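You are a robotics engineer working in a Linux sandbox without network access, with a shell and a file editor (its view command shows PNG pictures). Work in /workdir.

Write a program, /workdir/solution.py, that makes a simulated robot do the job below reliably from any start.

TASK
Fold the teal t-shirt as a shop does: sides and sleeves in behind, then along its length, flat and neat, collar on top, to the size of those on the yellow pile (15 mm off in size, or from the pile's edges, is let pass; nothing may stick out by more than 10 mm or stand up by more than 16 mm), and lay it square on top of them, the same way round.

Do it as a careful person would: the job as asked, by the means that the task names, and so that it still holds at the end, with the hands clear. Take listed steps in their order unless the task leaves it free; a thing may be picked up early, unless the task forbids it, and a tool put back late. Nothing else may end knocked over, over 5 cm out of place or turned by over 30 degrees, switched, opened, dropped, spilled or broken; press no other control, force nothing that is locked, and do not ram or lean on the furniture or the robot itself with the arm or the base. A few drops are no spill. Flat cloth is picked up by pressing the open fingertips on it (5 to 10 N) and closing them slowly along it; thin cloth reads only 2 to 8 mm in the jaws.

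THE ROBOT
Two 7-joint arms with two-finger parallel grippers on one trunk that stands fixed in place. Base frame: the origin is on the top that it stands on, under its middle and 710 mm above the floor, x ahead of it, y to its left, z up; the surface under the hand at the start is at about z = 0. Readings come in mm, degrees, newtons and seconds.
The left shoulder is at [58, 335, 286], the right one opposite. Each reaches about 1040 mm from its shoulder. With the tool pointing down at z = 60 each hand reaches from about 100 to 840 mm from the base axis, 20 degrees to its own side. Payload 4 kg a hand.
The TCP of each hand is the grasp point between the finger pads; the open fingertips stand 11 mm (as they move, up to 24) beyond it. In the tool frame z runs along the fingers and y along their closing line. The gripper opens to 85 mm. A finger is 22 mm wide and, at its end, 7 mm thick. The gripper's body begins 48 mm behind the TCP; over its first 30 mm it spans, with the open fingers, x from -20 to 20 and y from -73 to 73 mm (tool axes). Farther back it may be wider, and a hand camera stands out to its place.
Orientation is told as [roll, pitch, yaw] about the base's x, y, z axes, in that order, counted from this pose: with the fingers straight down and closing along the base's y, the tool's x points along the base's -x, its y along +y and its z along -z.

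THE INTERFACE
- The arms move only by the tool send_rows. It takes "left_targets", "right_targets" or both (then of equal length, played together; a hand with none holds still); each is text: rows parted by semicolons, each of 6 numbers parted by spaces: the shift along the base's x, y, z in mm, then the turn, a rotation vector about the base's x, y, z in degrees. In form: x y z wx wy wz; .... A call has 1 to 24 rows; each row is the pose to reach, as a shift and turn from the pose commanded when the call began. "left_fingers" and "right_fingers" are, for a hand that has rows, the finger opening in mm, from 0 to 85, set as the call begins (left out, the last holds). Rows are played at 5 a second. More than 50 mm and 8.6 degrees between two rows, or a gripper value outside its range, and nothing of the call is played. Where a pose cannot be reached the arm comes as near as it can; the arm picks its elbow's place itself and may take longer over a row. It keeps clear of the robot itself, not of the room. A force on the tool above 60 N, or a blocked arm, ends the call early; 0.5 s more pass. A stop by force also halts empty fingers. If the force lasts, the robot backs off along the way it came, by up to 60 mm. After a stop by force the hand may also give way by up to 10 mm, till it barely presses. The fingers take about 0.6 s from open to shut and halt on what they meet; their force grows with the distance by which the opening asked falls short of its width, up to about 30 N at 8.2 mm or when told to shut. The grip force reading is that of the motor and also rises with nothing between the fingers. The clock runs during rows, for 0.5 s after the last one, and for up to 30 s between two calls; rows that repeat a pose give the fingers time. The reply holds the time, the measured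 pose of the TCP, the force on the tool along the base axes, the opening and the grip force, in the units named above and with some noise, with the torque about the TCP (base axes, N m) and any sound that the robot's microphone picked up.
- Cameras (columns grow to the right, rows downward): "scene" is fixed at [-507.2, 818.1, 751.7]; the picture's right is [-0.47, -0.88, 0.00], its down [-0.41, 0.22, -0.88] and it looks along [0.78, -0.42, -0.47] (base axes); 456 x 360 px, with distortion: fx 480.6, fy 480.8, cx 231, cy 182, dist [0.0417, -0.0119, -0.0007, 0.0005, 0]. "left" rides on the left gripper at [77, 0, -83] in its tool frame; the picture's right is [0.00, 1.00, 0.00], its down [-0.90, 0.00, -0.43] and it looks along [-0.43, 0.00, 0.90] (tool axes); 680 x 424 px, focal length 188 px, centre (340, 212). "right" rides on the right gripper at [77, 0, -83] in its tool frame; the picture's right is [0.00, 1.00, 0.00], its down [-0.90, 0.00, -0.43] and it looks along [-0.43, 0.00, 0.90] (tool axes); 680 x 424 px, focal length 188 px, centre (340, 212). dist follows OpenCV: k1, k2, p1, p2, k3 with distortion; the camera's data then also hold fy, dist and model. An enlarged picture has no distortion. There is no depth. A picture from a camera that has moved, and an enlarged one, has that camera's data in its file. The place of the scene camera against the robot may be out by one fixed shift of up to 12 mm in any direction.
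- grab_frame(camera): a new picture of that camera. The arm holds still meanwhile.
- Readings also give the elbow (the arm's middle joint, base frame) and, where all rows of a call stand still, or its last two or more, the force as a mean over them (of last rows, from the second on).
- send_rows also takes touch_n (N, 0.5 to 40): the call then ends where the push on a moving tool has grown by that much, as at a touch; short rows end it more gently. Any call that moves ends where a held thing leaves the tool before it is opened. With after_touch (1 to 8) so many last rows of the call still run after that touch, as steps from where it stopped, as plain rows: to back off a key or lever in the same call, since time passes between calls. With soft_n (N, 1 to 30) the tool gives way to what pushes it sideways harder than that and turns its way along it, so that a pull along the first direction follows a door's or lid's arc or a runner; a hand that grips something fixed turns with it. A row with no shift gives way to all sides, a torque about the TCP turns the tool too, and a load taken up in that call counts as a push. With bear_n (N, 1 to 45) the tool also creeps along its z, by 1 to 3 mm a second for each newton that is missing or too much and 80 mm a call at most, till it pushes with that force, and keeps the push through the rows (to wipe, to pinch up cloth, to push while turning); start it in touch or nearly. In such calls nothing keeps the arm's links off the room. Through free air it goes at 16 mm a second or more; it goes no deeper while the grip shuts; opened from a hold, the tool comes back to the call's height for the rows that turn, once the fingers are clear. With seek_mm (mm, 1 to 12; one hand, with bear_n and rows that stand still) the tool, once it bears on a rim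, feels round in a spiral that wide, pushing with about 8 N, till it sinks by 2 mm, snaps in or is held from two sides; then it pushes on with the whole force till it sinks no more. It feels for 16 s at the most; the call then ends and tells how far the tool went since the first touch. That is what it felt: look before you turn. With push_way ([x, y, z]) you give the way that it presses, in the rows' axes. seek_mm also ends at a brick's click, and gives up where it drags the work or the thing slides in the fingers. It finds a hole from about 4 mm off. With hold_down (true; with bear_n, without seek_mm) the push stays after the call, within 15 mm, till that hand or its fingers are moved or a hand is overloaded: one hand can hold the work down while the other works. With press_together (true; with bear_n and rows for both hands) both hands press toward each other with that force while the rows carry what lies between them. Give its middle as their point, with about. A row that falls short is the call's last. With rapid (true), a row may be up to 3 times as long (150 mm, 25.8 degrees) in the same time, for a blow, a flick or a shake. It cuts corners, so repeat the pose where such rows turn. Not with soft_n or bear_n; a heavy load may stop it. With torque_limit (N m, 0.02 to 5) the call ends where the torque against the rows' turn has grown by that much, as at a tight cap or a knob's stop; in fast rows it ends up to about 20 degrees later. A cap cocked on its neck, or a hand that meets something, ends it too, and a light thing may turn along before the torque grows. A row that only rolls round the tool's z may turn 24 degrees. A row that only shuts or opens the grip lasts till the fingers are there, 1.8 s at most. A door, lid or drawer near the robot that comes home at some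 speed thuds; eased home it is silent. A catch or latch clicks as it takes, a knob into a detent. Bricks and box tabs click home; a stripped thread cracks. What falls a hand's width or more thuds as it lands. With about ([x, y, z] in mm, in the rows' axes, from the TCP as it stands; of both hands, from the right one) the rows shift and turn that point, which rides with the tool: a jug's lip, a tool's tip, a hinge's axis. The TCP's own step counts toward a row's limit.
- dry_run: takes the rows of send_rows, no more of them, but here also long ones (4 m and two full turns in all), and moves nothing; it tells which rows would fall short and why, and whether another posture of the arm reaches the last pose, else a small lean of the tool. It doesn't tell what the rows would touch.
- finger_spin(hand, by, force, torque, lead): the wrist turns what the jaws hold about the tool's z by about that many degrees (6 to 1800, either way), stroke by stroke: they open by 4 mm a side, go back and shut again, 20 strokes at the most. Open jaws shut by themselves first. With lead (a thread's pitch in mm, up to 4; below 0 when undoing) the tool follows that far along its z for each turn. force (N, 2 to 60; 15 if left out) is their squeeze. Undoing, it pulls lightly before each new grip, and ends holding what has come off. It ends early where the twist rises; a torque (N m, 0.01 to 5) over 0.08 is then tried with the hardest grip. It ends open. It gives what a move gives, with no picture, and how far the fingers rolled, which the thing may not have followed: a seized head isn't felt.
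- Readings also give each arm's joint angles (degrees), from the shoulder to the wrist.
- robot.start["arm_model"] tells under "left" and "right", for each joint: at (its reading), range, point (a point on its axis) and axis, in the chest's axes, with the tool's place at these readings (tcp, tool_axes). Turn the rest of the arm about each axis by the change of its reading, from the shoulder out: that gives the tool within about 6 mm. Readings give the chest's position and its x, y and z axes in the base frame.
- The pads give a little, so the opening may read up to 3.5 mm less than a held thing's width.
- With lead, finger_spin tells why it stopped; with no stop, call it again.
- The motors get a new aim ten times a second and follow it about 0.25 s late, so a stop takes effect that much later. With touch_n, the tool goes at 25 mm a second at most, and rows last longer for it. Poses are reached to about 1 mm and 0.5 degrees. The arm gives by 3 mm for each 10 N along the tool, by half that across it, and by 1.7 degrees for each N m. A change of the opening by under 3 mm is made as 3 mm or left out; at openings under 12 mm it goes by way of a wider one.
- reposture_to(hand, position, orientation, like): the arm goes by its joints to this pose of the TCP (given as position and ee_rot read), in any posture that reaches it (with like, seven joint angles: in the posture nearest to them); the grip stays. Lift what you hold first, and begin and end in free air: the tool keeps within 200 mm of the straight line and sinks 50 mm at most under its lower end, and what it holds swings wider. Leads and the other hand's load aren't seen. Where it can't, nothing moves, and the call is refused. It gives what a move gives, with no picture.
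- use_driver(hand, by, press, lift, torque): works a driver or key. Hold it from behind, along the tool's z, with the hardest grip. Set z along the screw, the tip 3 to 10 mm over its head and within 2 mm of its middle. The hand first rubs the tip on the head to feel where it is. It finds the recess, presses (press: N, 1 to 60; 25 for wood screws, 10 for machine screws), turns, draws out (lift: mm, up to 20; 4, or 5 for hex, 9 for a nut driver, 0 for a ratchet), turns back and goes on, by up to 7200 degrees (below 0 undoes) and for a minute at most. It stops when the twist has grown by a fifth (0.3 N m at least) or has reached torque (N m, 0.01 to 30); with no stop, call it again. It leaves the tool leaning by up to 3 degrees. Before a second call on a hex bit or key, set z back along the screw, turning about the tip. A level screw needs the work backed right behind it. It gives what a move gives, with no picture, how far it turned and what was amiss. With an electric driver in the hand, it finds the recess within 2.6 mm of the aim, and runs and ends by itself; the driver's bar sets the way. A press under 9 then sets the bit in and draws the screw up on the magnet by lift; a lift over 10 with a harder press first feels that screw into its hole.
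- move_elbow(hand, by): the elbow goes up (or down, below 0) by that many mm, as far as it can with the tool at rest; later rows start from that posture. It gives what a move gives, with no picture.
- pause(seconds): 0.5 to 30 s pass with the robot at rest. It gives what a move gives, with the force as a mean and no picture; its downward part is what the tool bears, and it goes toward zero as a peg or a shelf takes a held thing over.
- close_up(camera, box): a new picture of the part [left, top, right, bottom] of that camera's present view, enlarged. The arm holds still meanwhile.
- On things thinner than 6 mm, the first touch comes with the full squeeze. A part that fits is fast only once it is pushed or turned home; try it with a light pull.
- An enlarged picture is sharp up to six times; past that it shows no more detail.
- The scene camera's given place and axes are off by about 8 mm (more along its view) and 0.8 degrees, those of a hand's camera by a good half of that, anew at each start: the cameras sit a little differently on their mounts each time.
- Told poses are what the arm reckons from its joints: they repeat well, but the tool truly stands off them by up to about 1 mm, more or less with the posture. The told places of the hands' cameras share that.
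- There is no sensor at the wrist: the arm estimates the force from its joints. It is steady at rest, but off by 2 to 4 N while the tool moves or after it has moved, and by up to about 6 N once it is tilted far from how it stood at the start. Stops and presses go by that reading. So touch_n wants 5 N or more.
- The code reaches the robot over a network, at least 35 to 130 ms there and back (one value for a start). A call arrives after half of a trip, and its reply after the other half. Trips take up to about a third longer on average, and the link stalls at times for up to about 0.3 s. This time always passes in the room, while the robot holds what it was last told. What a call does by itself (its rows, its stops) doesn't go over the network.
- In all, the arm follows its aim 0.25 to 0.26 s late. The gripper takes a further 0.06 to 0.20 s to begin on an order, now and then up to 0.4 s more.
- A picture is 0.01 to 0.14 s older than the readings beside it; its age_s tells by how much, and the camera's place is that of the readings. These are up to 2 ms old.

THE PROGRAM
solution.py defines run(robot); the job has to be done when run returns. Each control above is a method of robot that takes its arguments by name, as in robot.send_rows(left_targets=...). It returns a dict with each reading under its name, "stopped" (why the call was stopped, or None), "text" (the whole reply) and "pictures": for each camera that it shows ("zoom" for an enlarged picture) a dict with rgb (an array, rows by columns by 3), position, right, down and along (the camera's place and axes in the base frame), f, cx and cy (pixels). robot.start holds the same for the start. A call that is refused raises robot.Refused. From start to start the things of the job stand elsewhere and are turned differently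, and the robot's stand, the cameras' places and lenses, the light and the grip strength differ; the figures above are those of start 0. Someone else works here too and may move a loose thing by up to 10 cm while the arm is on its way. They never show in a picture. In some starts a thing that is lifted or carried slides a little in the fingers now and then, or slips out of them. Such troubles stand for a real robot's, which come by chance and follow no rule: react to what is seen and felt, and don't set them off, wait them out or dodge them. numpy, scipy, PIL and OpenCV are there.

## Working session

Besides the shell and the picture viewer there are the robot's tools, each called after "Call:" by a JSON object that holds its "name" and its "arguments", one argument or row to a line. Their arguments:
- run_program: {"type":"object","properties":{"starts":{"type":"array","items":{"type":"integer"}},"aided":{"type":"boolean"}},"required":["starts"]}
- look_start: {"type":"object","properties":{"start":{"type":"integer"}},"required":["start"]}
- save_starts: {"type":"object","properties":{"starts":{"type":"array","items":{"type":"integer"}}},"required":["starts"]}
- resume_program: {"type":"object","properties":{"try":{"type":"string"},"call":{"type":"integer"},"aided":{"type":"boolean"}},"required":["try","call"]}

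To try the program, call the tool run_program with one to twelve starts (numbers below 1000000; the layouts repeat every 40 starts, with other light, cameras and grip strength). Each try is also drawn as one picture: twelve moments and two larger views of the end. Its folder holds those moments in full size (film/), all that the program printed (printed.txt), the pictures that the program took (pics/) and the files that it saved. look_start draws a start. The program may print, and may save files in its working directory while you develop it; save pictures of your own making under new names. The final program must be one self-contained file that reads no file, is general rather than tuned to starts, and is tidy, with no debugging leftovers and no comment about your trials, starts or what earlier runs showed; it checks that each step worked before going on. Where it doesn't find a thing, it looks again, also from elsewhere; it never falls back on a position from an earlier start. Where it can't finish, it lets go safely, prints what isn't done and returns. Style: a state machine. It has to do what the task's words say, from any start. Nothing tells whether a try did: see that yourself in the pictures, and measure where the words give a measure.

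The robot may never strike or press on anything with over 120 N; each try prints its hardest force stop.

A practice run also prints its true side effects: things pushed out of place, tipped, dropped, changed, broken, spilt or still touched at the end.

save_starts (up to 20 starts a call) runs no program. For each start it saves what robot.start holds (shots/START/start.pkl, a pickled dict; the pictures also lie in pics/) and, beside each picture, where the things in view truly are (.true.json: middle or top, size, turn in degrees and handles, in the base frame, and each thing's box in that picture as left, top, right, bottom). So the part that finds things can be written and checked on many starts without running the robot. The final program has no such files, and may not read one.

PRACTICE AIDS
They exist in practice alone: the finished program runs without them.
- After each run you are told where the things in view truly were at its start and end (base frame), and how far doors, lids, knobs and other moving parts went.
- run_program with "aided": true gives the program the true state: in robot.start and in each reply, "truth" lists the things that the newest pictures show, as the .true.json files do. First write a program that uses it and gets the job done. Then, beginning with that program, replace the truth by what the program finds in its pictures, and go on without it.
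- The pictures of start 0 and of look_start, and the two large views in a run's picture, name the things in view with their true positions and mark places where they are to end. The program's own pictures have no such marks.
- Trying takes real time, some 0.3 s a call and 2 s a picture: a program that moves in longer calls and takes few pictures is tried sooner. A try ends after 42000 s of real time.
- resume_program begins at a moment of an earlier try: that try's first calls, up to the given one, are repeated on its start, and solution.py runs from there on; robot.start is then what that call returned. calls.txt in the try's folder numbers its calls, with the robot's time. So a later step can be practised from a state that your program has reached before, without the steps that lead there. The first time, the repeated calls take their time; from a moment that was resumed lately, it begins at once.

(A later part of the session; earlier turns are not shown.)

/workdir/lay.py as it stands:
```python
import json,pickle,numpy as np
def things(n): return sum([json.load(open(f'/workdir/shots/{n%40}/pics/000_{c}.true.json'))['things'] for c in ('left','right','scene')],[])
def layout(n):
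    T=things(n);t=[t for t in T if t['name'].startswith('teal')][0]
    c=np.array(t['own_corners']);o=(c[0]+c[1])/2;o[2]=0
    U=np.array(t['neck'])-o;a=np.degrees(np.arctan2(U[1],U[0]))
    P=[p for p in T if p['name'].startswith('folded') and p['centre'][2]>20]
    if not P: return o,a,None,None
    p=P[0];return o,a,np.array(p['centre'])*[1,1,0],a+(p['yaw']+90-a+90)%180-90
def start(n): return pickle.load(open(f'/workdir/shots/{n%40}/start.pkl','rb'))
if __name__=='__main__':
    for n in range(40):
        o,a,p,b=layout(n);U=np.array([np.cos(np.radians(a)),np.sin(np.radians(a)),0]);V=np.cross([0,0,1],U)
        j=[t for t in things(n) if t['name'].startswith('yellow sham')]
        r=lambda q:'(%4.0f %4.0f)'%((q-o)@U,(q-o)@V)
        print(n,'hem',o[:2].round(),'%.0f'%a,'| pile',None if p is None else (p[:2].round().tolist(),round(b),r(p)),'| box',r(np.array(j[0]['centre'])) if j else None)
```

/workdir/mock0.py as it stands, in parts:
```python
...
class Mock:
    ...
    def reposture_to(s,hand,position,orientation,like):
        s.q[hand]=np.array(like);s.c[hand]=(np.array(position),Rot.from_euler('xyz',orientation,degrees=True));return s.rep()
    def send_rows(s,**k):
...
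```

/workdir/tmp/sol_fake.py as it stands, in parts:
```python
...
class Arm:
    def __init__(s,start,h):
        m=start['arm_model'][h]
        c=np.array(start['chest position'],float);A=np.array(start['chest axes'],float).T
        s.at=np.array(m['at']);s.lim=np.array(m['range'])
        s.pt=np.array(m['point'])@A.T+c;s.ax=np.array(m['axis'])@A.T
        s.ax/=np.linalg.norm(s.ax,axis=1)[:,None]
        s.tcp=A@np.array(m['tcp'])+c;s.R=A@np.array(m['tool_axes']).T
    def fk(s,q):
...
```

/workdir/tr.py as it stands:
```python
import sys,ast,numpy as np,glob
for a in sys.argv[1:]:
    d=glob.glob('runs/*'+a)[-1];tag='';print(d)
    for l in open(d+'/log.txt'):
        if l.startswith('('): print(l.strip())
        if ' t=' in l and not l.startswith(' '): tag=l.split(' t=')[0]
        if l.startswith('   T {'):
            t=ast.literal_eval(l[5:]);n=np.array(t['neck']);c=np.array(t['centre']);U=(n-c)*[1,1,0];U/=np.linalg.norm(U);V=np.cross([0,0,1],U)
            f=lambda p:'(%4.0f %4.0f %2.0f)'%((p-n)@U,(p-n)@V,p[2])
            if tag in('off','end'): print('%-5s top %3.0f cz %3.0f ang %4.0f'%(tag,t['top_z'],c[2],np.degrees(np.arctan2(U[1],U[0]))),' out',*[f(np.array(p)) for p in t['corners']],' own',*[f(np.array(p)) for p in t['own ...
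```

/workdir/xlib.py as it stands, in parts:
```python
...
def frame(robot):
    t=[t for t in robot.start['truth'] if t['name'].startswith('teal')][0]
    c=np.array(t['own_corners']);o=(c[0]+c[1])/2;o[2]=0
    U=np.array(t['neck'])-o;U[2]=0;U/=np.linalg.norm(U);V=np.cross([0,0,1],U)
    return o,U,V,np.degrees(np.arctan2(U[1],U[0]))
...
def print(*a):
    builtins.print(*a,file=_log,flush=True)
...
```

View /workdir/tmp/m.png

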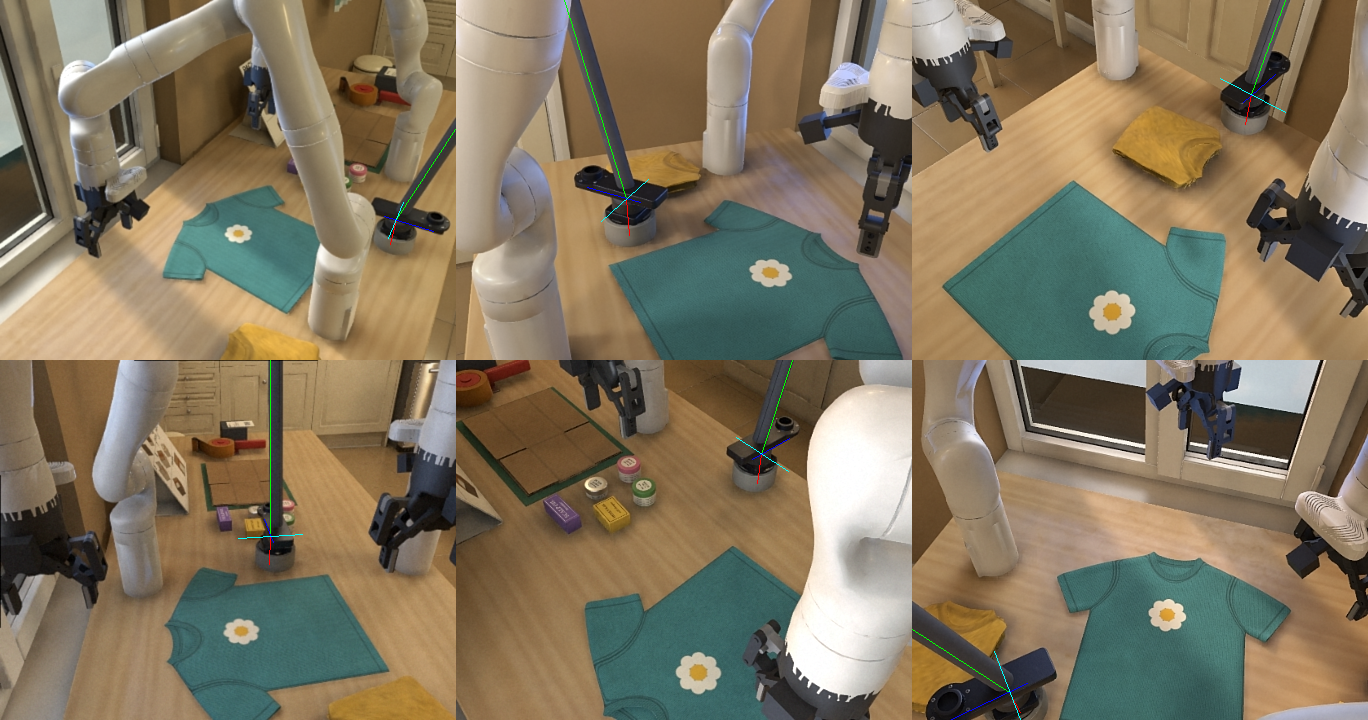

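```bash
mkdir -p /workdir/src; cd /workdir/src; cat > a_geometry.py <<'E'
import itertools

import cv2
import numpy as np
from scipy import ndimage, optimize
from scipy.spatial import ConvexHull
from scipy.spatial.transform import Rotation

HANDS = ("left", "right")
X_AXIS, Y_AXIS, UP = np.eye(3)
TOOL_DOWN = np.diag([-1.0, 1.0, -1.0])


# ---------------------------------------------------------------- geometry

def turn(axis, degrees):
    """Rotation matrices about one unit axis, for an angle or an array of angles."""
    skew = np.cross(np.eye(3), axis)
    angle = np.radians(np.asarray(degrees, float))[..., None, None]
    return np.eye(3) + np.sin(angle) * skew + (1 - np.cos(angle)) * (skew @ skew)


def tool_axes(heading, roll=0.0, pitch=0.0, flip=0):
    """Tool axes for jaws that close across `heading`.

    The hand rolls about the heading, pitches about its closing line, and `flip`
    puts its camera on the other side.
    """
    return (turn(UP, heading) @ turn(X_AXIS, roll) @ turn(Y_AXIS, pitch)
            @ turn(UP, 180.0 * flip) @ TOOL_DOWN)


def wrap(degrees):
    return (degrees + 180.0) % 360.0 - 180.0


def bearing(vector):
    return float(np.degrees(np.arctan2(vector[1], vector[0])))


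def short_of(value, least):
    return np.maximum(least - value, 0.0)


class Frame:
    """A place on the table: u runs along `heading`, v to the left of it."""

    def __init__(self, origin, heading):
        self.origin = np.array([origin[0], origin[1], 0.0])
        self.heading = float(heading)
        self.axes = turn(UP, heading)

    def at(self, u, v, z=0.0):
        return self.origin + np.stack(np.broadcast_arrays(u, v, z), -1) @ self.axes.T

    def local(self, points):
        return (np.asarray(points) - self.origin) @ self.axes

    def moved(self, u, v, by=0.0):
        return Frame(self.at(u, v), self.heading + by)


def segment_gaps(first, second):
    """Distances between all segments of two sets, shaped (..., n, 2, 3) and (..., m, 2, 3)."""
    a, b = first[..., :, None, 0, :], second[..., None, :, 0, :]
    d, e = first[..., :, None, 1, :] - a, second[..., None, :, 1, :] - b
    r = a - b
    dd, ee, de, dr, er = (np.einsum("...i,...i", p, q)
                          for p, q in ((d, d), (e, e), (d, e), (d, r), (e, r)))
    s = np.clip((de * er - dr * ee) / (dd * ee - de * de + 1e-6), 0, 1)
    t = np.clip((de * s + er) / ee, 0, 1)
    s = np.clip((de * t - dr) / dd, 0, 1)
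    return np.linalg.norm(r + s[..., None] * d - t[..., None] * e, axis=-1)
E
cat > b_arms.py <<'E'


# ---------------------------------------------------------------- the arms

WRIST_LENGTH = 309.5
# Capsules round an arm: column, upper arm, forearm, wrist, camera, plug, knuckles, fingers.
LIMB_RADII = np.array([50.0, 55.0, 50.0, 45.0, 36.0, 24.0, 26.0, 20.0])
HAND_LIMBS = np.array([[[0, 0, -WRIST_LENGTH], [0, 0, -100]], [[70, 0, -100], [55, 0, -150]],
                       [[-40, 0, -100], [-40, 0, -110]], [[0, -42, -52], [0, 42, -52]],
                       [[0, 0, -40], [0, 0, 0]]], float)
# The camera post between the arms: foot, bracket and pole.
POST_RADII = np.array([48.0, 32.0, 20.0])
POST = np.array([[[0, 0, 0], [0, 0, 40]], [[45, 0, 85], [-90, 0, 85]],
                 [[0, 0, 85], [-260, 0, 1115]]], float)


class Chain:
    """One arm's kinematics, worked out for many postures at once."""

    def __init__(self, start, hand):
        model = start["arm_model"][hand]
        chest, axes = np.array(start["chest position"], float), np.array(start["chest axes"], float)
        self.at, self.limits = np.array(model["at"], float), np.array(model["range"], float)
        self.points = np.array(model["point"]) @ axes + chest
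        self.axes = np.array(model["axis"]) @ axes
        self.axes /= np.linalg.norm(self.axes, axis=1)[:, None]
        self.tcp = np.array(model["tcp"]) @ axes + chest
        self.tool = (np.array(model["tool_axes"]) @ axes).T
        self.foot = self.points[0] * [1, 1, 0]

    def forward(self, joints):
        """TCP, tool axes, and each joint's point and axis."""
        rotation, shift, points, axes = np.eye(3), np.zeros(joints.shape[:-1] + (3,)), [], []
        for i, (point, axis) in enumerate(zip(self.points, self.axes)):
            points.append(rotation @ point + shift)
            axes.append(np.broadcast_to(rotation @ axis, shift.shape))
            rotation = rotation @ turn(axis, joints[..., i] - self.at[i])
            shift = points[-1] - rotation @ point
        return rotation @ self.tcp + shift, rotation @ self.tool, np.stack(points, -2), np.stack(axes, -2)

    def follow(self, joints, position, axes, rounds=2, swivel=None):
        """The least joint motion that reaches a pose; `swivel` fixes the upper arm's turn."""
        for _ in range(rounds):
            tcp, tool, points, pivots = self.forward(joints)
            twist = 0.5 * np.cross(tool, axes, axis=-2).sum(-1)
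            error = np.concatenate([(position - tcp) / 400, twist], -1)
            jacobian = np.concatenate([np.cross(pivots, tcp[:, None] - points) / 400, pivots], -1)
            if swivel is not None:
                error = np.column_stack([error, np.radians(swivel - joints[:, 2])])
                jacobian = np.concatenate([jacobian, np.tile(np.eye(7)[:, 2:3], (len(joints), 1, 1))], -1)
            gram = jacobian.swapaxes(1, 2) @ jacobian + 1e-4 * np.eye(error.shape[1])
            step = (jacobian @ np.linalg.solve(gram, error[..., None]))[..., 0]
            joints = joints + np.degrees(step / np.maximum(1, np.abs(step).max(1, keepdims=True) / 0.5))
        return joints

    def posture(self, position, axes, swivel):
        """Elbow-up postures for the given poses."""
        wrist = position - WRIST_LENGTH * axes[:, :, 2] - self.foot
        joints = np.tile([0.0, 35, 0, 80, 0, 55, 0], (len(axes), 1))
        joints[:, 0] = np.degrees(np.arctan2(wrist[:, 1], wrist[:, 0])) * self.axes[0, 2]
        _, tool, _, pivots = self.forward(joints)
        sine = np.einsum("ni,ni->n", np.cross(tool[:, :, 1], axes[:, :, 1]), pivots[:, 6])
        joints[:, 6] = np.degrees(np.arctan2(sine, np.einsum("ni,ni->n", tool[:, :, 1], axes[:, :, 1])))
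        return wrap(self.follow(joints, position, axes, 9, swivel))

    def limbs(self, joints):
        """The end points of the arm's capsules, and its TCP."""
        tcp, tool, points, _ = self.forward(joints)
        nodes = np.stack([np.broadcast_to(self.foot, tcp.shape)] + [points[..., i, :] for i in (1, 3, 5)], -2)
        hand = tcp[..., None, None, :] + HAND_LIMBS @ tool.swapaxes(-1, -2)[..., None, :, :]
        return np.concatenate([np.stack([nodes[..., :-1, :], nodes[..., 1:, :]], -2), hand], -3), tcp


class Room:
    """The space that the arms keep to: over the work and round their own feet."""

    def __init__(self, chains, things=()):
        ring = turn(UP, np.arange(0, 360, 30)) @ X_AXIS
        spots = [chain.foot + 190 * ring for chain in chains.values()]
        spots += [point + margin * ring for points, margin in things for point in points]
        self.walls = ConvexHull(np.concatenate(spots)[:, :2]).equations

    def depth(self, points):
        return -(points[..., :2] @ self.walls[:, :2].T + self.walls[:, 2]).max(-1)


def arm_trouble(chain, joints, limbs, room):
    """How far postures break the margins to the joint limits, the table, the room and the post."""
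    slack = np.minimum(joints - chain.limits[:, 0], chain.limits[:, 1] - joints)
    low = limbs[..., 1:7, :, 2].min(-1) - LIMB_RADII[1:7]
    inside = room.depth(limbs[..., 1:, :, :]).min(-1) - LIMB_RADII[1:]
    post = segment_gaps(limbs[..., 1:, :, :], POST) - LIMB_RADII[1:, None] - POST_RADII
    own = segment_gaps(limbs[..., 3:, :, :], limbs[..., :2, :, :]) - LIMB_RADII[3:, None] - LIMB_RADII[:2]
    return (2 * short_of(slack, np.array([6, 6, 6, 4, 6, 6, 6])).sum(-1) + 2 * short_of(joints[..., 3], 22)
            + short_of(low.min(-1), 20) + 0.5 * short_of(inside.min(-1), 0)
            + short_of(post.min((-1, -2)), 22) + short_of(own.min((-1, -2)), 18))


def gap_between(left, right):
    return (segment_gaps(left, right) - LIMB_RADII[:, None] - LIMB_RADII).min((-1, -2))
E
cat > c_plan.py <<'E'


# ---------------------------------------------------------------- planning a two-handed stroke

ARM_GAP = 22.0


class Stroke:
    """The way of two grips on one crease, from the pinch to the release.

    A key is (frame, z, lean, stage): the crease lies along the frame's u with its middle at the
    origin, and the cloth is laid down toward -v. `lean` raises the grip at +u over the other.
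    `stage` runs from 0 (pinch) over 1 (lifted) and 2 (carried) to 3 (laid down).
    """

    def __init__(self, span, keys, step=45.0):
        self.span = span
        table = np.array([[*frame.origin[:2], z, frame.heading, lean, stage] for frame, z, lean, stage in keys])
        table[:, 3] = np.unwrap(table[:, 3], period=360)
        rows, self.key_rows = [table[0]], [0]
        for a, b in zip(table, table[1:]):
            count = max(1, int(np.ceil(max(np.linalg.norm((b - a)[:3]) / step, abs(b - a)[3] / 6))))
            rows.extend(np.linspace(a, b, count + 1)[1:])
            self.key_rows.append(len(rows) - 1)
        rows = np.array(rows)
        self.middle, self.heading, self.lean, self.stage = rows[:, :3], rows[:, 3], rows[:, 4], rows[:, 5]

    def poses(self, style, hand, numbers):
        """TCP positions and tool axes of one hand, for each set of `numbers`."""
        end, flip = style[hand]
        _, pitch, pitch_change, *rolls = numbers[:, :6] .T if hand == "left" else numbers[:, 6:12].T
        blend = np.array([np.interp(self.stage, range(4), row) for row in np.eye(4)])
        roll = np.column_stack(rolls) @ blend[1:]
        pitch = pitch[:, None] + pitch_change[:, None] * np.clip(self.stage - 1, 0, 1)
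        swing = np.sin(np.pi * np.clip(self.stage - 1, 0, 1))[:, None] * numbers[:, None, 12:14] * 4
        along = turn(UP, self.heading) @ X_AXIS * self.span + self.lean[:, None] * UP
        position = self.middle + end * along / 2 + np.pad(swing, ((0, 0), (0, 0), (0, 1)))
        return position, tool_axes(self.heading, roll, pitch, flip)


class Planner:
    """Finds how the hands must lean, and the postures to begin in, for a stroke to be within reach."""

    # For each hand: swivel, pitch, its change in the carry, and roll at stages 1 to 3. Then the carry's swing.
    SPREAD = np.array([20, 22, 8, 15, 20, 20] * 2 + [12, 12], float)
    BOUND = np.array([70, 55, 45, 50, 55, 55] * 2 + [45, 45], float)
    PRICE = np.array([0.2, 1.0, 4.0, 0.4, 0.4, 0.8] * 2 + [0.2, 0.2]) / 400

    def __init__(self, chains):
        self.chains = chains
        self.random = np.random.default_rng(0)

    def roll_out(self, stroke, style, numbers, room):
        """Trouble along the stroke, and each hand's joints, for each set of numbers."""
        trouble, limbs, joints = 0.0, {}, {}
        for index, (hand, chain) in enumerate(self.chains.items()):
            position, axes = stroke.poses(style, hand, numbers)
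            track = [chain.posture(position[:, 0], axes[:, 0], numbers[:, 6 * index])]
            for row in range(1, position.shape[1]):
                track.append(chain.follow(track[-1], position[:, row], axes[:, row]))
            joints[hand] = np.stack(track, 1)
            limbs[hand], tcp = chain.limbs(joints[hand])
            haste = np.abs(np.diff(joints[hand], axis=1, prepend=joints[hand][:, :1])).max(-1)
            trouble = trouble + (arm_trouble(chain, joints[hand], limbs[hand], room)
                                 + short_of(1.5, np.linalg.norm(tcp - position, axis=-1))
                                 + short_of(22, haste))
        trouble = trouble + short_of(gap_between(*limbs.values()), ARM_GAP)
        return 0.7 * trouble.max(1) + 0.6 * trouble.mean(1), joints

    def improve(self, stroke, room, search, rounds, count=70):
        """Cross-entropy search that goes on from an earlier one."""
        for _ in range(rounds):
            numbers = self.random.multivariate_normal(search["mean"], search["spread"], count)
            numbers = np.clip(np.vstack([search["best"], search["mean"], numbers]), -self.BOUND, self.BOUND)
            trouble, _ = self.roll_out(stroke, search["style"], numbers, room)
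            cost = trouble + numbers ** 2 @ self.PRICE
            order = np.argsort(cost)[:count // 6]
            steps = numbers[order] - search["mean"]
            search.update(best=numbers[order[0]], cost=cost[order[0]], trouble=trouble[order[0]],
                          mean=numbers[order].mean(0),
                          spread=0.6 * search["spread"] + 0.4 * steps.T @ steps / len(order) + 0.1 * np.eye(14))

    def plan(self, stroke, room):
        searches = [dict(style={"left": (end, left), "right": (-end, right)}, best=np.zeros(14),
                         mean=np.zeros(14), spread=np.diag(self.SPREAD ** 2))
                    for end in (1, -1) for left in (0, 1) for right in (0, 1)]
        for keep, rounds in ((8, 2), (4, 4), (2, 8), (1, 16)):
            searches = searches[:keep]
            for search in searches:
                self.improve(stroke, room, search, rounds)
            searches.sort(key=lambda search: search["cost"])
        return searches[0]
E
cd /workdir; cat > tp.py <<'E'
import sys,time
for f in 'a_geometry b_arms c_plan'.split(): exec(open(f'src/{f}.py').read())
import lay
def room_for(ch,f,pf):
    sh=f.at(np.array([0,0,302,302,399.]),np.array([150,-150,231,-231,0.]))
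    pl=pf.at(np.array([0,0,199,199.]),np.array([90,-90,90,-90.]))
    return Room(ch,[(sh,130),(pl,160)])
def carry(f,pf,dv=0):
    c=lambda f,u,v=0:f.moved(u,v,-90)
    return Stroke(140,[(c(f,186,dv),130,0,0),(c(f,186,dv),24,0,0),(c(f,196,dv),50,0,.1),(c(f,250,dv),290,0,1),(c(pf,215),290,0,2),(c(pf,200),240,0,2.2),(c(pf,95),125,0,2.7),(c(pf,20),78,0,2.95),(c(pf,10),74,0,3),(c(pf,10),160,0,3)],step=60)
if __name__=='__main__':
  for n in map(int,sys.argv[1:]):
    st=lay.start(n);o,a,p,b=lay.layout(n)
    if p is None: p,b=np.array([-70,250,0.]),a
    ch={h:Chain(st,h) for h in HANDS};f=Frame(o,a);pf=Frame(p,b).moved(-99.5,0)
    t=time.time();s=Planner(ch).plan(carry(f,pf),room_for(ch,f,pf))
    print(n,'%.0fs'%(time.time()-t),'tr %.1f cost %.1f'%(s['trouble'],s['cost']),list(s['style'].values()),s['best'][:6].round().astype(int),s['best'][6:12].round().astype(int),s['best'][12:].round().astype(int),flush=True)
E
export OMP_NUM_THREADS=1 OPENBLAS_NUM_THREADS=1; python3 tp.py $(seq 0 2 39) > tmp/a.txt & python3 tp.py $(seq 1 2 39) > tmp/b.txt; wait; sort -n tmp/a.txt tmp/b.txt
```

```text
0 14s tr 0.0 cost 5.6 [(-1, 0), (1, 0)] [-11   3   1  -1  -1   5] [ -4  35  10  -3  11 -25] [ 1 -2]
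1 11s tr 0.0 cost 3.9 [(-1, 0), (1, 1)] [-5 -6 -2  2  2 -3] [ 18   4  -1   5 -12 -41] [9 0]
2 12s tr 0.0 cost 3.6 [(-1, 0), (1, 0)] [-10  -5   0  -1  -3  -3] [  2  23   4  -1  19 -28] [-4 11]
3 9s tr 0.0 cost 5.9 [(-1, 0), (1, 0)] [-6  3  1  2  0 -1] [ -5  37  10  -2  36 -10] [ 9 -1]
4 8s tr 0.0 cost 6.9 [(-1, 0), (1, 0)] [-5  3  0 -4 -1  5] [  3  36   8   0   0 -37] [15  0]
5 9s tr 0.0 cost 2.5 [(-1, 0), (1, 0)] [ -9 -10   1   2   3   2] [  1  18   2   4  12 -24] [ 1 10]
6 11s tr 0.0 cost 9.1 [(-1, 0), (1, 0)] [-1  1  0 -2 -1 -1] [ 6 45  9  4 55  5] [6 7]
7 9s tr 0.0 cost 7.5 [(-1, 0), (1, 0)] [ 4  1  0 -2  2  2] [-5 41 11  2 46 -4] [1 1]
8 11s tr 0.0 cost 1.9 [(-1, 0), (1, 1)] [ -4  -4  -1   0  -1 -29] [-2  4  1  0  9  0] [2 3]
9 14s tr 0.0 cost 1.7 [(-1, 0), (1, 0)] [-9 -7  0  1 -2  2] [  0  21   2   3   7 -13] [1 4]
10 11s tr 0.0 cost 1.0 [(-1, 0), (1, 1)] [ -2  -8  -1   3  -1 -11] [ 0 10  3 -1 12 -5] [ 4 -1]
11 13s tr 0.0 cost 0.6 [(-1, 0), (1, 1)] [-1 -1  0 -1  2 -8] [-1  8  2 -2 17  1] [1 1]
12 12s tr 0.0 cost 0.1 [(-1, 0), (1, 1)] [-1 -3  0 -1  3  2] [ 1  3  1  1 -1 -1] [2 1]
13 8s tr 0.0 cost 8.6 [(-1, 0), (1, 0)] [-40  -8  -1  -2  -6   1] [  2  22   3  -9  24 -53] [-1  8]
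14 10s tr 0.0 cost 1.9 [(-1, 0), (1, 1)] [-5  0  1  0 -1  0] [ 5 20  5  1 21 -7] [3 2]
15 14s tr 0.0 cost 4.2 [(-1, 0), (1, 1)] [ 2 -2  0  1  3 -4] [ 9 21  5  0 51  8] [-1  7]
16 9s tr 0.0 cost 6.1 [(-1, 0), (1, 0)] [ -9   2   0 -11   1   2] [  9  37   8  -3  18 -27] [7 3]
17 14s tr 0.0 cost 6.9 [(-1, 0), (1, 0)] [-8 -1 -1  4  0 -1] [ 1 38  9 -1 49  3] [4 5]
18 13s tr 0.0 cost 0.2 [(-1, 0), (1, 1)] [ 2 -4  0  1  3  0] [-3  2 -1 11  4  2] [-2  0]
19 14s tr 0.0 cost 1.1 [(-1, 0), (1, 1)] [ -3  -9   2   0   1 -16] [-13   0   1  13  -2  -2] [3 5]
20 15s tr 48.9 cost 53.0 [(-1, 0), (1, 0)] [-12  -4   1  -5  41  -2] [ -8  23   5 -14  18  -1] [-13 -13]
21 10s tr 0.0 cost 1.5 [(-1, 0), (1, 1)] [  4  -8  -1  -4   0 -21] [ 5  4  2  1 13  2] [14  3]
22 11s tr 0.0 cost 5.8 [(-1, 0), (1, 0)] [ -8  -6   0  -8 -13   1] [ -3  21   2   0 -22 -43] [-8  5]
23 9s tr 46.0 cost 49.6 [(-1, 0), (1, 1)] [-12  -3  -1  -2  40  -2] [ 3 11  2 -5 35  2] [-11 -19]
24 9s tr 22.0 cost 39.3 [(-1, 0), (1, 1)] [27 26  3 -7  5 -1] [40 49 15 20 51 36] [17 12]
25 10s tr 0.0 cost 0.7 [(1, 1), (-1, 0)] [-10   6   0  -2   0   1] [  1  -4   1   7   3 -15] [-2 -2]
26 11s tr 0.0 cost 8.2 [(-1, 0), (1, 0)] [-16  -2   0   4  -1   0] [ 13  27   7   1  -7 -52] [19 -6]
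27 12s tr 0.0 cost 2.2 [(-1, 0), (1, 1)] [-3 -1  0  1  0  2] [ 1 24  6  2 16 -6] [1 0]
28 12s tr 0.0 cost 0.3 [(1, 1), (-1, 0)] [-9  5  0 -5 -1 -2] [-2 -4 -1  2  2 -9] [2 2]
29 11s tr 0.0 cost 0.3 [(1, 1), (-1, 0)] [-5  4  0 -5  1  0] [-1 -3  0  4  3 -9] [ 3 -4]
30 9s tr 0.0 cost 4.1 [(-1, 0), (1, 0)] [-10   0   1  -3  -4   3] [ 1 34  8  1 15 -9] [2 2]
31 11s tr 0.0 cost 5.0 [(-1, 0), (1, 0)] [-11  -9   0   3   0   0] [ 2 28  7 -2 47  0] [12 -5]
32 10s tr 0.0 cost 0.3 [(-1, 0), (1, 1)] [-1 -7  0 -1  0 -1] [-8  2  1 10 -1 -4] [ 5 -1]
33 10s tr 0.0 cost 7.3 [(-1, 0), (1, 0)] [-2  1  1 -1 -2  2] [ 4 37  9  5 55  4] [0 0]
34 9s tr 0.0 cost 1.3 [(-1, 0), (1, 1)] [ -3  -6  -2  -2   0 -22] [ 3  5  2 -1  9 -2] [3 1]
35 9s tr 0.0 cost 4.2 [(-1, 0), (1, 0)] [-30  -4   0  -4  -3   3] [ -6  23   2  -5 -12 -32] [4 8]
36 8s tr 18.4 cost 26.6 [(-1, 0), (1, 0)] [-8 -6  3 -2 14  6] [  0  21   2   3  21 -55] [17  5]
37 8s tr 0.0 cost 0.3 [(-1, 0), (1, 1)] [ 0 -2  0 -2 11  4] [-9  4  0  2  3 -1] [-2 -4]
38 9s tr 0.7 cost 8.8 [(-1, 0), (1, 0)] [-41 -11  -1  -5   9  -5] [ 14  18  -4  -7 -44 -42] [11 -5]
39 8s tr 0.0 cost 8.8 [(-1, 0), (1, 0)] [-12  -1   1   3   4   3] [ -7  44  13   0  16 -30] [-6  6]
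```

```bash
cd /workdir; cat e4.py; ls runs | tr '\n' ' '; python3 tr.py 008_start74 009_start34 009_start74 009_start154 2>&1 | cut -c1-260
```

```text
import os
def teal(x,cams=('left',)):
    out=None
    for c in cams:
        r=x.r.grab_frame(camera=c)
        for t in r['truth']:
            if t['name'].startswith('teal'): out=t
    print('   T',{k:out[k] for k in ('centre','corners','top_z','own_corners','neck')} if out else None)
    return out
def pinch(x,hands,mode):
    x.rows({h:[(x.cmd[h][0]-[0,0,1.5*k],x.cmd[h][1]) for k in (1,2,2)] for h in hands},bear_n=7); x.show('bear')
    for h in hands: x.cmd[h]=(x.pos(h),x.cmd[h][1])
    if mode=='fast': x.hold(hands,1,fingers={h:0 for h in hands})
    else: x.hold(hands,1,fingers={h:0 for h in hands},bear_n=7)
    x.show('shut')
    for h in hands: x.cmd[h]=(x.pos(h),x.cmd[h][1])
def run(robot):
    var=int(os.getcwd().split('start')[-1])//40
    x=X(robot)
    o,U,V,a=frame(robot)
    pile=max([t for t in robot.start['truth'] if t['name'].startswith('folded')],key=lambda t:t['centre'][2]) if any(t['name'].startswith('folded') for t in robot.start['truth']) else {'centre':[197,-102,30],'yaw':-12}
    P=lambda u,v,z:o+u*U+v*V+z*Z
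    us={'left':22,'right':345}
    R={'left':rot(a+180),'right':rot(a-180)}
    for h in ('right','left'): repost(x,h,P(us[h],60 if h=='left' else -100,200),R[h])
    #      v1  drag2 mode  opL  dragL carry
    cfg=[(88,  0,'slow',30, 20,'crease'),
         (65, 50,'slow',40, 50,'crease'),
         (78, 25,'fast',30, 50,'collar'),
         (78, 25,'slow',40, 20,'crease'),
         (65, 50,'fast',36, 80,'collar'),
         (88, 10,'slow',36, 50,'collar')][var%6]
    v1,d2,mode,opL,dL,carry=cfg;print(cfg)
    t=None
    for s in (-1,1):
        vp=v1 if s==-1 else 88
        drag=50 if s==-1 else d2
        if s==1:
            c=np.array(t['own_corners']);c[:,2]=0
            d=c[3]-c[0];ang=np.arctan2(d[1],d[0])-np.arctan2(80,302)
            U=np.array([np.cos(ang),np.sin(ang),0]);V=np.cross(Z,U);o=c[0]-150.5*V
        G=lambda v,z:{h:(P(us[h],s*v,z),R[h]) for h in H}
        x.way([G(vp,70),G(vp,29)],step=45,fingers={h:30 for h in H})
        pinch(x,H,mode)
        e=vp-13+drag; L=230-vp-15
        if drag>=25: pts=[(vp-20,45),(vp-15-140,24+L+15),(e-50-(L-45)-25-min(drag,50)+25,24+L-5),(e-45-min(drag,50),24+45),(e-10,31),(e,29)]
        else: pts=[(vp-20,45),(vp-15-140,24+L+15),(e-L-5,24+L-5),(e-55,24+45),(e-10,31),(e,29)]
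        x.way([G(*p) for p in pts],step=28 if var<3 else 22); x.show('down'); teal(x,('left','right'))
        x.hold(H,1,fingers={h:24 for h in H})
        x.way([G(e,60),G(e-70,200)],step=45); x.show('off')
        t=teal(x,('left','right'))
    c=np.array(t['corners']);c[:,2]=0;n=np.array(t['neck'])*[1,1,0]
    c=c[np.argsort((c-n)@U)];hm=(c[0]+c[1])/2;top=(c[2]+c[3])/2
    U=n-hm;U/=np.linalg.norm(U);V=np.cross(Z,U);o=hm;a=np.degrees(np.arctan2(U[1],U[0]))
    print('strip',o,a)
    vs={'left':76,'right':-76};R={'left':rot(a+270),'right':rot(a+90)}
    tl=4
    G=lambda u,z,k=0:{h:(P(u,vs[h]+np.sign(vs[h])*k,z),tilt(np.sign(vs[h])*V,tl)*R[h]) for h in H}
    x.go({'left':(P(60,110,180),None),'right':(P(330,-110,180),None)},step=45)
    x.way([G(188,130,30),G(188,70),G(188,33)],step=45,fingers={h:opL for h in H}); x.show('above')
    pinch(x,H,mode); teal(x,('left','right'))
    e=188+opL/2-dL
    x.way([G(200,50),G(390,24+200)],step=28); x.show('up'); teal(x,('left','right','scene'))
    x.way([G(385,24+175),G(e+60+min(dL,50),24+60),G(e+10,36),G(e,33)],step=28); x.show('down'); teal(x,('left','scene'))
    x.hold(H,1,fingers={h:30 for h in H})
    x.way([G(e,65),G(e+60,180,20)],step=45); x.show('off')
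    t=teal(x,('left','right','scene'))
    A='left'
    if A=='left': x.go({'right':([480,-280,250],R['right'])},step=45)
    else: x.way([{'left':([420,400,280],rot(a+250))},{'left':([150,680,280],rot(a+250))}],step=45)
    n=np.array(t['neck'])*[1,1,0];c=np.array(t['corners'])
    uc=np.sort((c-o)@U)[:2].mean();vc=((c-o)@V).mean();un=(n-o)@U
    print('packet',uc,un,vc)
    b=np.radians(pile['yaw']+90);PU=np.array([np.cos(b),np.sin(b),0]);pc=np.array(pile['centre'])*[1,1,0];pa=pile['yaw']+90
    L=lambda p,r:{A:(p,r)}
    D=PU;r0=rot(a+(270 if carry=='crease' else 90));r1=tilt(D,15)*rot(pa+90)
    if carry!='crease': x.go(L(x.pos(A),rot(a+180)))
    if carry=='crease':
        p=P(uc+10,vc,0);r0=tilt(-U,6)*r0
        x.way([L(p+70*Z,r0),L(p+31*Z,r0)],step=45,fingers={A:40});pinch(x,[A],mode);inw=U;end=pc+D*85
    elif carry=='collar':
        p=P(un-12,(n-o)@V,0);r0=tilt(U,6)*r0
        x.way([L(p+70*Z,r0),L(p+31*Z,r0)],step=45,fingers={A:50});pinch(x,[A],mode);inw=-U;D=PU;end=pc+D*65
    else:
        r0=tilt(-U,45)*r0;r1=tilt(D,45)*r1;p=P(uc-20,vc,0)
        x.way([L(p+90*Z,r0),L(p+42*Z,r0)],step=45,fingers={A:44})
        x.rows({A:[(p+38*Z,r0)]*3},bear_n=4);x.show('bear');x.sync(A);teal(x)
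        x.go(L(x.pos(A)+40*U,r0),step=12);x.show('in');teal(x)
        x.hold([A],1,fingers={A:0});x.show('shut');inw=U;end=pc+D*95
    teal(x,(A,'scene'))
    p=x.pos(A)*[1,1,0]
    x.way([L(p+inw*15+60*Z,r0),L(p+inw*130+250*Z,r0)],step=28);x.show('up');teal(x,(A,'scene'))
    x.way([L((x.pos(A)+end+270*Z)/2,rot(a+(180 if carry=='crease' else 90))),L(end-D*215+(41+24+205)*Z,r1)],step=28);x.show('over');teal(x,(A,'scene'))
    x.way([L(end-D*205+(41+24+170)*Z,r1),L(end-D*85+(41+24+55)*Z,r1),L(end-D*10+(41+36)*Z,r1),L(end+(41+31)*Z,r1)],step=25);x.show('down');teal(x,(A,'scene'))
    x.hold([A],1,fingers={A:36})
    if carry=='scoop': x.way([L(end+D*45+(41+40)*Z,r1),L(end+D*45+140*Z,r1)],step=30)
    else: x.way([L(end+110*Z,r1)],step=30)
    x.way([L(pc+[40,0,230],rot(pa+90))],step=45);x.show('end');teal(x,(A,'scene'))
    x.pic(A,'endz',[190,30,490,260])
002_start1 004_start1 005_start25 005_start32 006_start25 006_start32 007_start10 008_start114 008_start154 008_start194 008_start234 008_start34 008_start74 009_start114 009_start154 009_start194 009_start234 009_start274 009_start314 009_start34 009_start354 009_start394 009_start434 009_start474 009_start74 runs/008_start74
Traceback (most recent call last):
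  File "/workdir/tr.py", line 4, in <module>
    for l in open(d+'/log.txt'):
             ~~~~^^^^^^^^^^^^^^
FileNotFoundError: [Errno 2] No such file or directory: 'runs/008_start74/log.txt'
```

```bash
cd /workdir/src; cat > d_rig.py <<'E'


# ---------------------------------------------------------------- moving the robot

ROWS_PER_CALL = 14


class Setback(Exception):
    """A step did not do what it should."""


class Rig:
    """The robot's controls, in absolute poses."""

    def __init__(self, robot):
        self.robot, self.reading = robot, robot.start
        self.chains = {hand: Chain(robot.start, hand) for hand in HANDS}
        self.aim = {hand: self.pose(hand) for hand in HANDS}

    def pose(self, hand):
        turned = Rotation.from_euler("xyz", self.reading[hand + "_ee_rot"], degrees=True)
        return np.array(self.reading[hand + "_position"], float), turned.as_matrix() @ TOOL_DOWN

    def joints(self, hand):
        return np.array(self.reading[hand + "_joint angles"], float)

    def opening(self, hand):
        return self.reading[hand + "_opening"]

    def row(self, hand, position, axes):
        twist = Rotation.from_matrix(axes @ self.aim[hand][1].T).as_rotvec(degrees=True)
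        return " ".join(f"{value:.2f}" for value in np.r_[position - self.aim[hand][0], twist])

    def send(self, paths, fingers=None, **options):
        """One call of rows; `paths` holds a list of poses for each hand that moves."""
        for hand, path in paths.items():
            options[hand + "_targets"] = "; ".join(self.row(hand, *pose) for pose in path)
            if fingers is not None:
                options[hand + "_fingers"] = float(fingers)
        try:
            self.reading = self.robot.send_rows(**options)
            fault = self.reading["stopped"]
        except self.robot.Refused as refusal:
            self.reading, fault = self.robot.pause(seconds=0.5), str(refusal)
        for hand, path in paths.items():
            position, axes = self.pose(hand)
            if "bear_n" in options and not fault:
                self.aim[hand] = position, path[-1][1]
                continue
            if not fault and np.linalg.norm(position - path[-1][0]) > 8:
                fault = f"the {hand} hand fell short"
            self.aim[hand] = (position, axes) if fault else path[-1]
        if fault:
            raise Setback(fault)

    def play(self, paths, fingers=None, step=45.0, **options):
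        """Move through the poses, in rows of at most `step` mm."""
        rows = {hand: [self.aim[hand]] for hand in paths}
        for goals in zip(*paths.values()):
            legs = {}
            for hand, (position, axes) in zip(paths, goals):
                here, turned = rows[hand][-1]
                legs[hand] = here, turned, position - here, Rotation.from_matrix(axes @ turned.T).as_rotvec()
            count = int(1 + max(max(np.linalg.norm(shift) / step, np.degrees(np.linalg.norm(twist)) / 8)
                                for _, _, shift, twist in legs.values()))
            for hand, (here, turned, shift, twist) in legs.items():
                rows[hand] += [(here + share * shift, Rotation.from_rotvec(share * twist).as_matrix() @ turned)
                               for share in np.arange(1, count + 1) / count]
        total = len(next(iter(rows.values())))
        for chunk in np.array_split(np.arange(1, total), -(-(total - 1) // ROWS_PER_CALL)):
            self.send({hand: [path[i] for i in chunk] for hand, path in rows.items()}, fingers, **options)

    def shift(self, hands, by, fingers=None, **options):
        self.play({hand: [(self.aim[hand][0] + by, self.aim[hand][1])] for hand in hands}, fingers, **options)

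    def pinch(self, hands, force=7):
        """Press the open fingertips on the cloth and close them along it."""
        self.send({hand: [(self.aim[hand][0] - depth * UP, self.aim[hand][1]) for depth in (1.5, 3, 3)]
                   for hand in hands}, bear_n=force)
        self.send({hand: [self.aim[hand]] for hand in hands}, 0, bear_n=force)

    def stops(self, hand, goal):
        """Postures that an arm may pass through on its way to `goal`."""
        here = self.joints(hand)
        lifts = [np.array([swing, -rise, 0, fold, 0, rise - fold, 0])
                 for swing, rise, fold in ((0, 14, 0), (0, 26, 18), (22, 16, 10), (-22, 16, 10), (45, 22, 18), (-45, 22, 18))]
        return np.array([here, goal, (here + goal) / 2] + [end + lift for end in (here, goal) for lift in lifts])

    def route(self, goals, room):
        """The cheapest order of one-armed joint moves that brings both arms to their goals."""
        stops = {hand: self.stops(hand, goals[hand]) for hand in HANDS}
        share = np.linspace(0, 1, 11)[:, None]
        costs = {}
        for hand, other in (HANDS, HANDS[::-1]):
            chain, nodes = self.chains[hand], stops[hand]
            joints = nodes[:, None, None] * (1 - share) + nodes[None, :, None] * share
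            limbs, tcp = chain.limbs(joints)
            stray = np.linalg.norm(tcp - tcp[:, :, :1] * (1 - share) - tcp[:, :, -1:] * share, axis=-1)
            floor = min(140, tcp[0, 0, 0, 2] - 3, tcp[1, 1, 0, 2] - 3)
            trouble = arm_trouble(chain, joints, limbs, room) + short_of(150, stray) + short_of(tcp[..., 2], floor)
            gaps = np.array([gap_between(limbs, still) for still in self.chains[other].limbs(stops[other])[0]])
            trouble = trouble + short_of(gaps, ARM_GAP)
            costs[hand] = 10 + np.abs(nodes[:, None] - nodes).max(-1) / 20 + 4 * trouble.max(-1)
        size = len(stops["left"])
        graph = np.zeros((size,) * 4)
        for still in range(size):
            graph[:, still, :, still] = costs["left"][still]
            graph[still, :, still, :] = costs["right"][still]
        end = [int(np.abs(stops[hand][1] - stops[hand][0]).max() > 0.01) for hand in HANDS]
        _, before = csgraph.dijkstra(graph.reshape(size ** 2, -1), indices=0, return_predecessors=True)
        node, moves = end[0] * size + end[1], []
        while node:
            hand = "left" if node // size != before[node] // size else "right"
            moves.insert(0, (hand, stops[hand][node // size if hand == "left" else node % size]))
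            node = before[node]
        return moves

    def travel(self, goals, room):
        """Bring empty hands to new postures; `goals` holds joint angles for the hands that move."""
        for hand, joints in self.route({hand: goals.get(hand, self.joints(hand)) for hand in HANDS}, room):
            position, axes, _, _ = self.chains[hand].forward(joints)
            orientation = Rotation.from_matrix(axes @ TOOL_DOWN).as_euler("xyz", degrees=True)
            try:
                self.reading = self.robot.reposture_to(hand=hand, position=position.tolist(),
                                                       orientation=orientation.tolist(), like=joints.tolist())
            except self.robot.Refused as refusal:
                raise Setback(str(refusal)) from refusal
            self.aim[hand] = self.pose(hand) if self.reading["stopped"] else (position, axes)
            if self.reading["stopped"]:
                raise Setback(self.reading["stopped"])
E
sed -i 's/^from scipy.spatial import ConvexHull/from scipy.sparse import csgraph\nfrom scipy.spatial import ConvexHull/' a_geometry.py
cd /workdir; python3 - <<'E'
import lay
s=lay.start(0);print(s.keys());print(s['text'][:1500])
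E
cat runs/009_start34/calls.txt | head -20 | cut -c1-300; ls runs/009_start34 runs/009_start34/film
```

```text
dict_keys(['stopped', 'text', 'time', 'left_position', 'left_ee_rot', 'left_ft_force', 'left_moment', 'left_opening', 'left_grasp_force', 'left_joint angles', 'left_elbow', 'right_position', 'right_ee_rot', 'right_ft_force', 'right_moment', 'right_opening', 'right_grasp_force', 'right_joint angles', 'right_elbow', 'chest position', 'chest axes', 'pictures', 'arm_model'])
time: 0.0
left_position: [418.9, 625.0, 321.4]
left_ee_rot: [0.0, 0.0, 0.0]
left_ft_force: [0.0, 0.0, 0.0]
left_moment: [0.0, 0.0, 0.0]
left_opening: 85.1
left_grasp_force: 0.1
left_joint angles: [-20.6, 22.4, 29.1, 78.0, -10.8, 82.3, -130.7]
left_elbow: [211.2, 392.9, 674.1]
right_position: [450.6, 90.7, 259.8]
right_ee_rot: [0.0, 0.0, 0.0]
right_ft_force: [0.0, 0.0, 0.0]
right_moment: [0.0, 0.0, 0.0]
right_opening: 85.1
right_grasp_force: 0.0
right_joint angles: [47.5, 38.7, 1.0, 59.6, -0.6, 81.8, 133.5]
right_elbow: [242.0, -139.9, 614.0]
chest position: [0.1, 0.0, 285.9]
chest axes: [[1.0, 0.0, 0.0], [0.0, 1.0, 0.0], [0.0, 0.0, 1.0]]
1 8.8 s reposture_to
2 20.4 s reposture_to
3 22.4 s send_rows
4 23.7 s send_rows
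5 29.3 s send_rows
6 33.2 s send_rows
7 35.0 s send_rows
8 37.1 s send_rows
9 39.5 s send_rows
10 39.6 s grab_frame
11 39.8 s grab_frame
12 42.1 s send_rows
13 43.4 s send_rows
14 49.0 s send_rows
15 52.9 s send_rows
16 54.1 s send_rows
17 56.3 s send_rows
18 58.1 s send_rows
19 58.2 s grab_frame
20 58.4 s grab_frame
runs/009_start34:
calls.txt
endz.pkl
film
film.png
log.txt
pics
printed.txt
solution.py

runs/009_start34/film:
00_0s.png
01_20s.png
02_29s.png
03_42s.png
04_54s.png
05_60s.png
06_73s.png
07_79s.png
08_90s.png
09_102s.png
10_110s.png
11_116s.png
```

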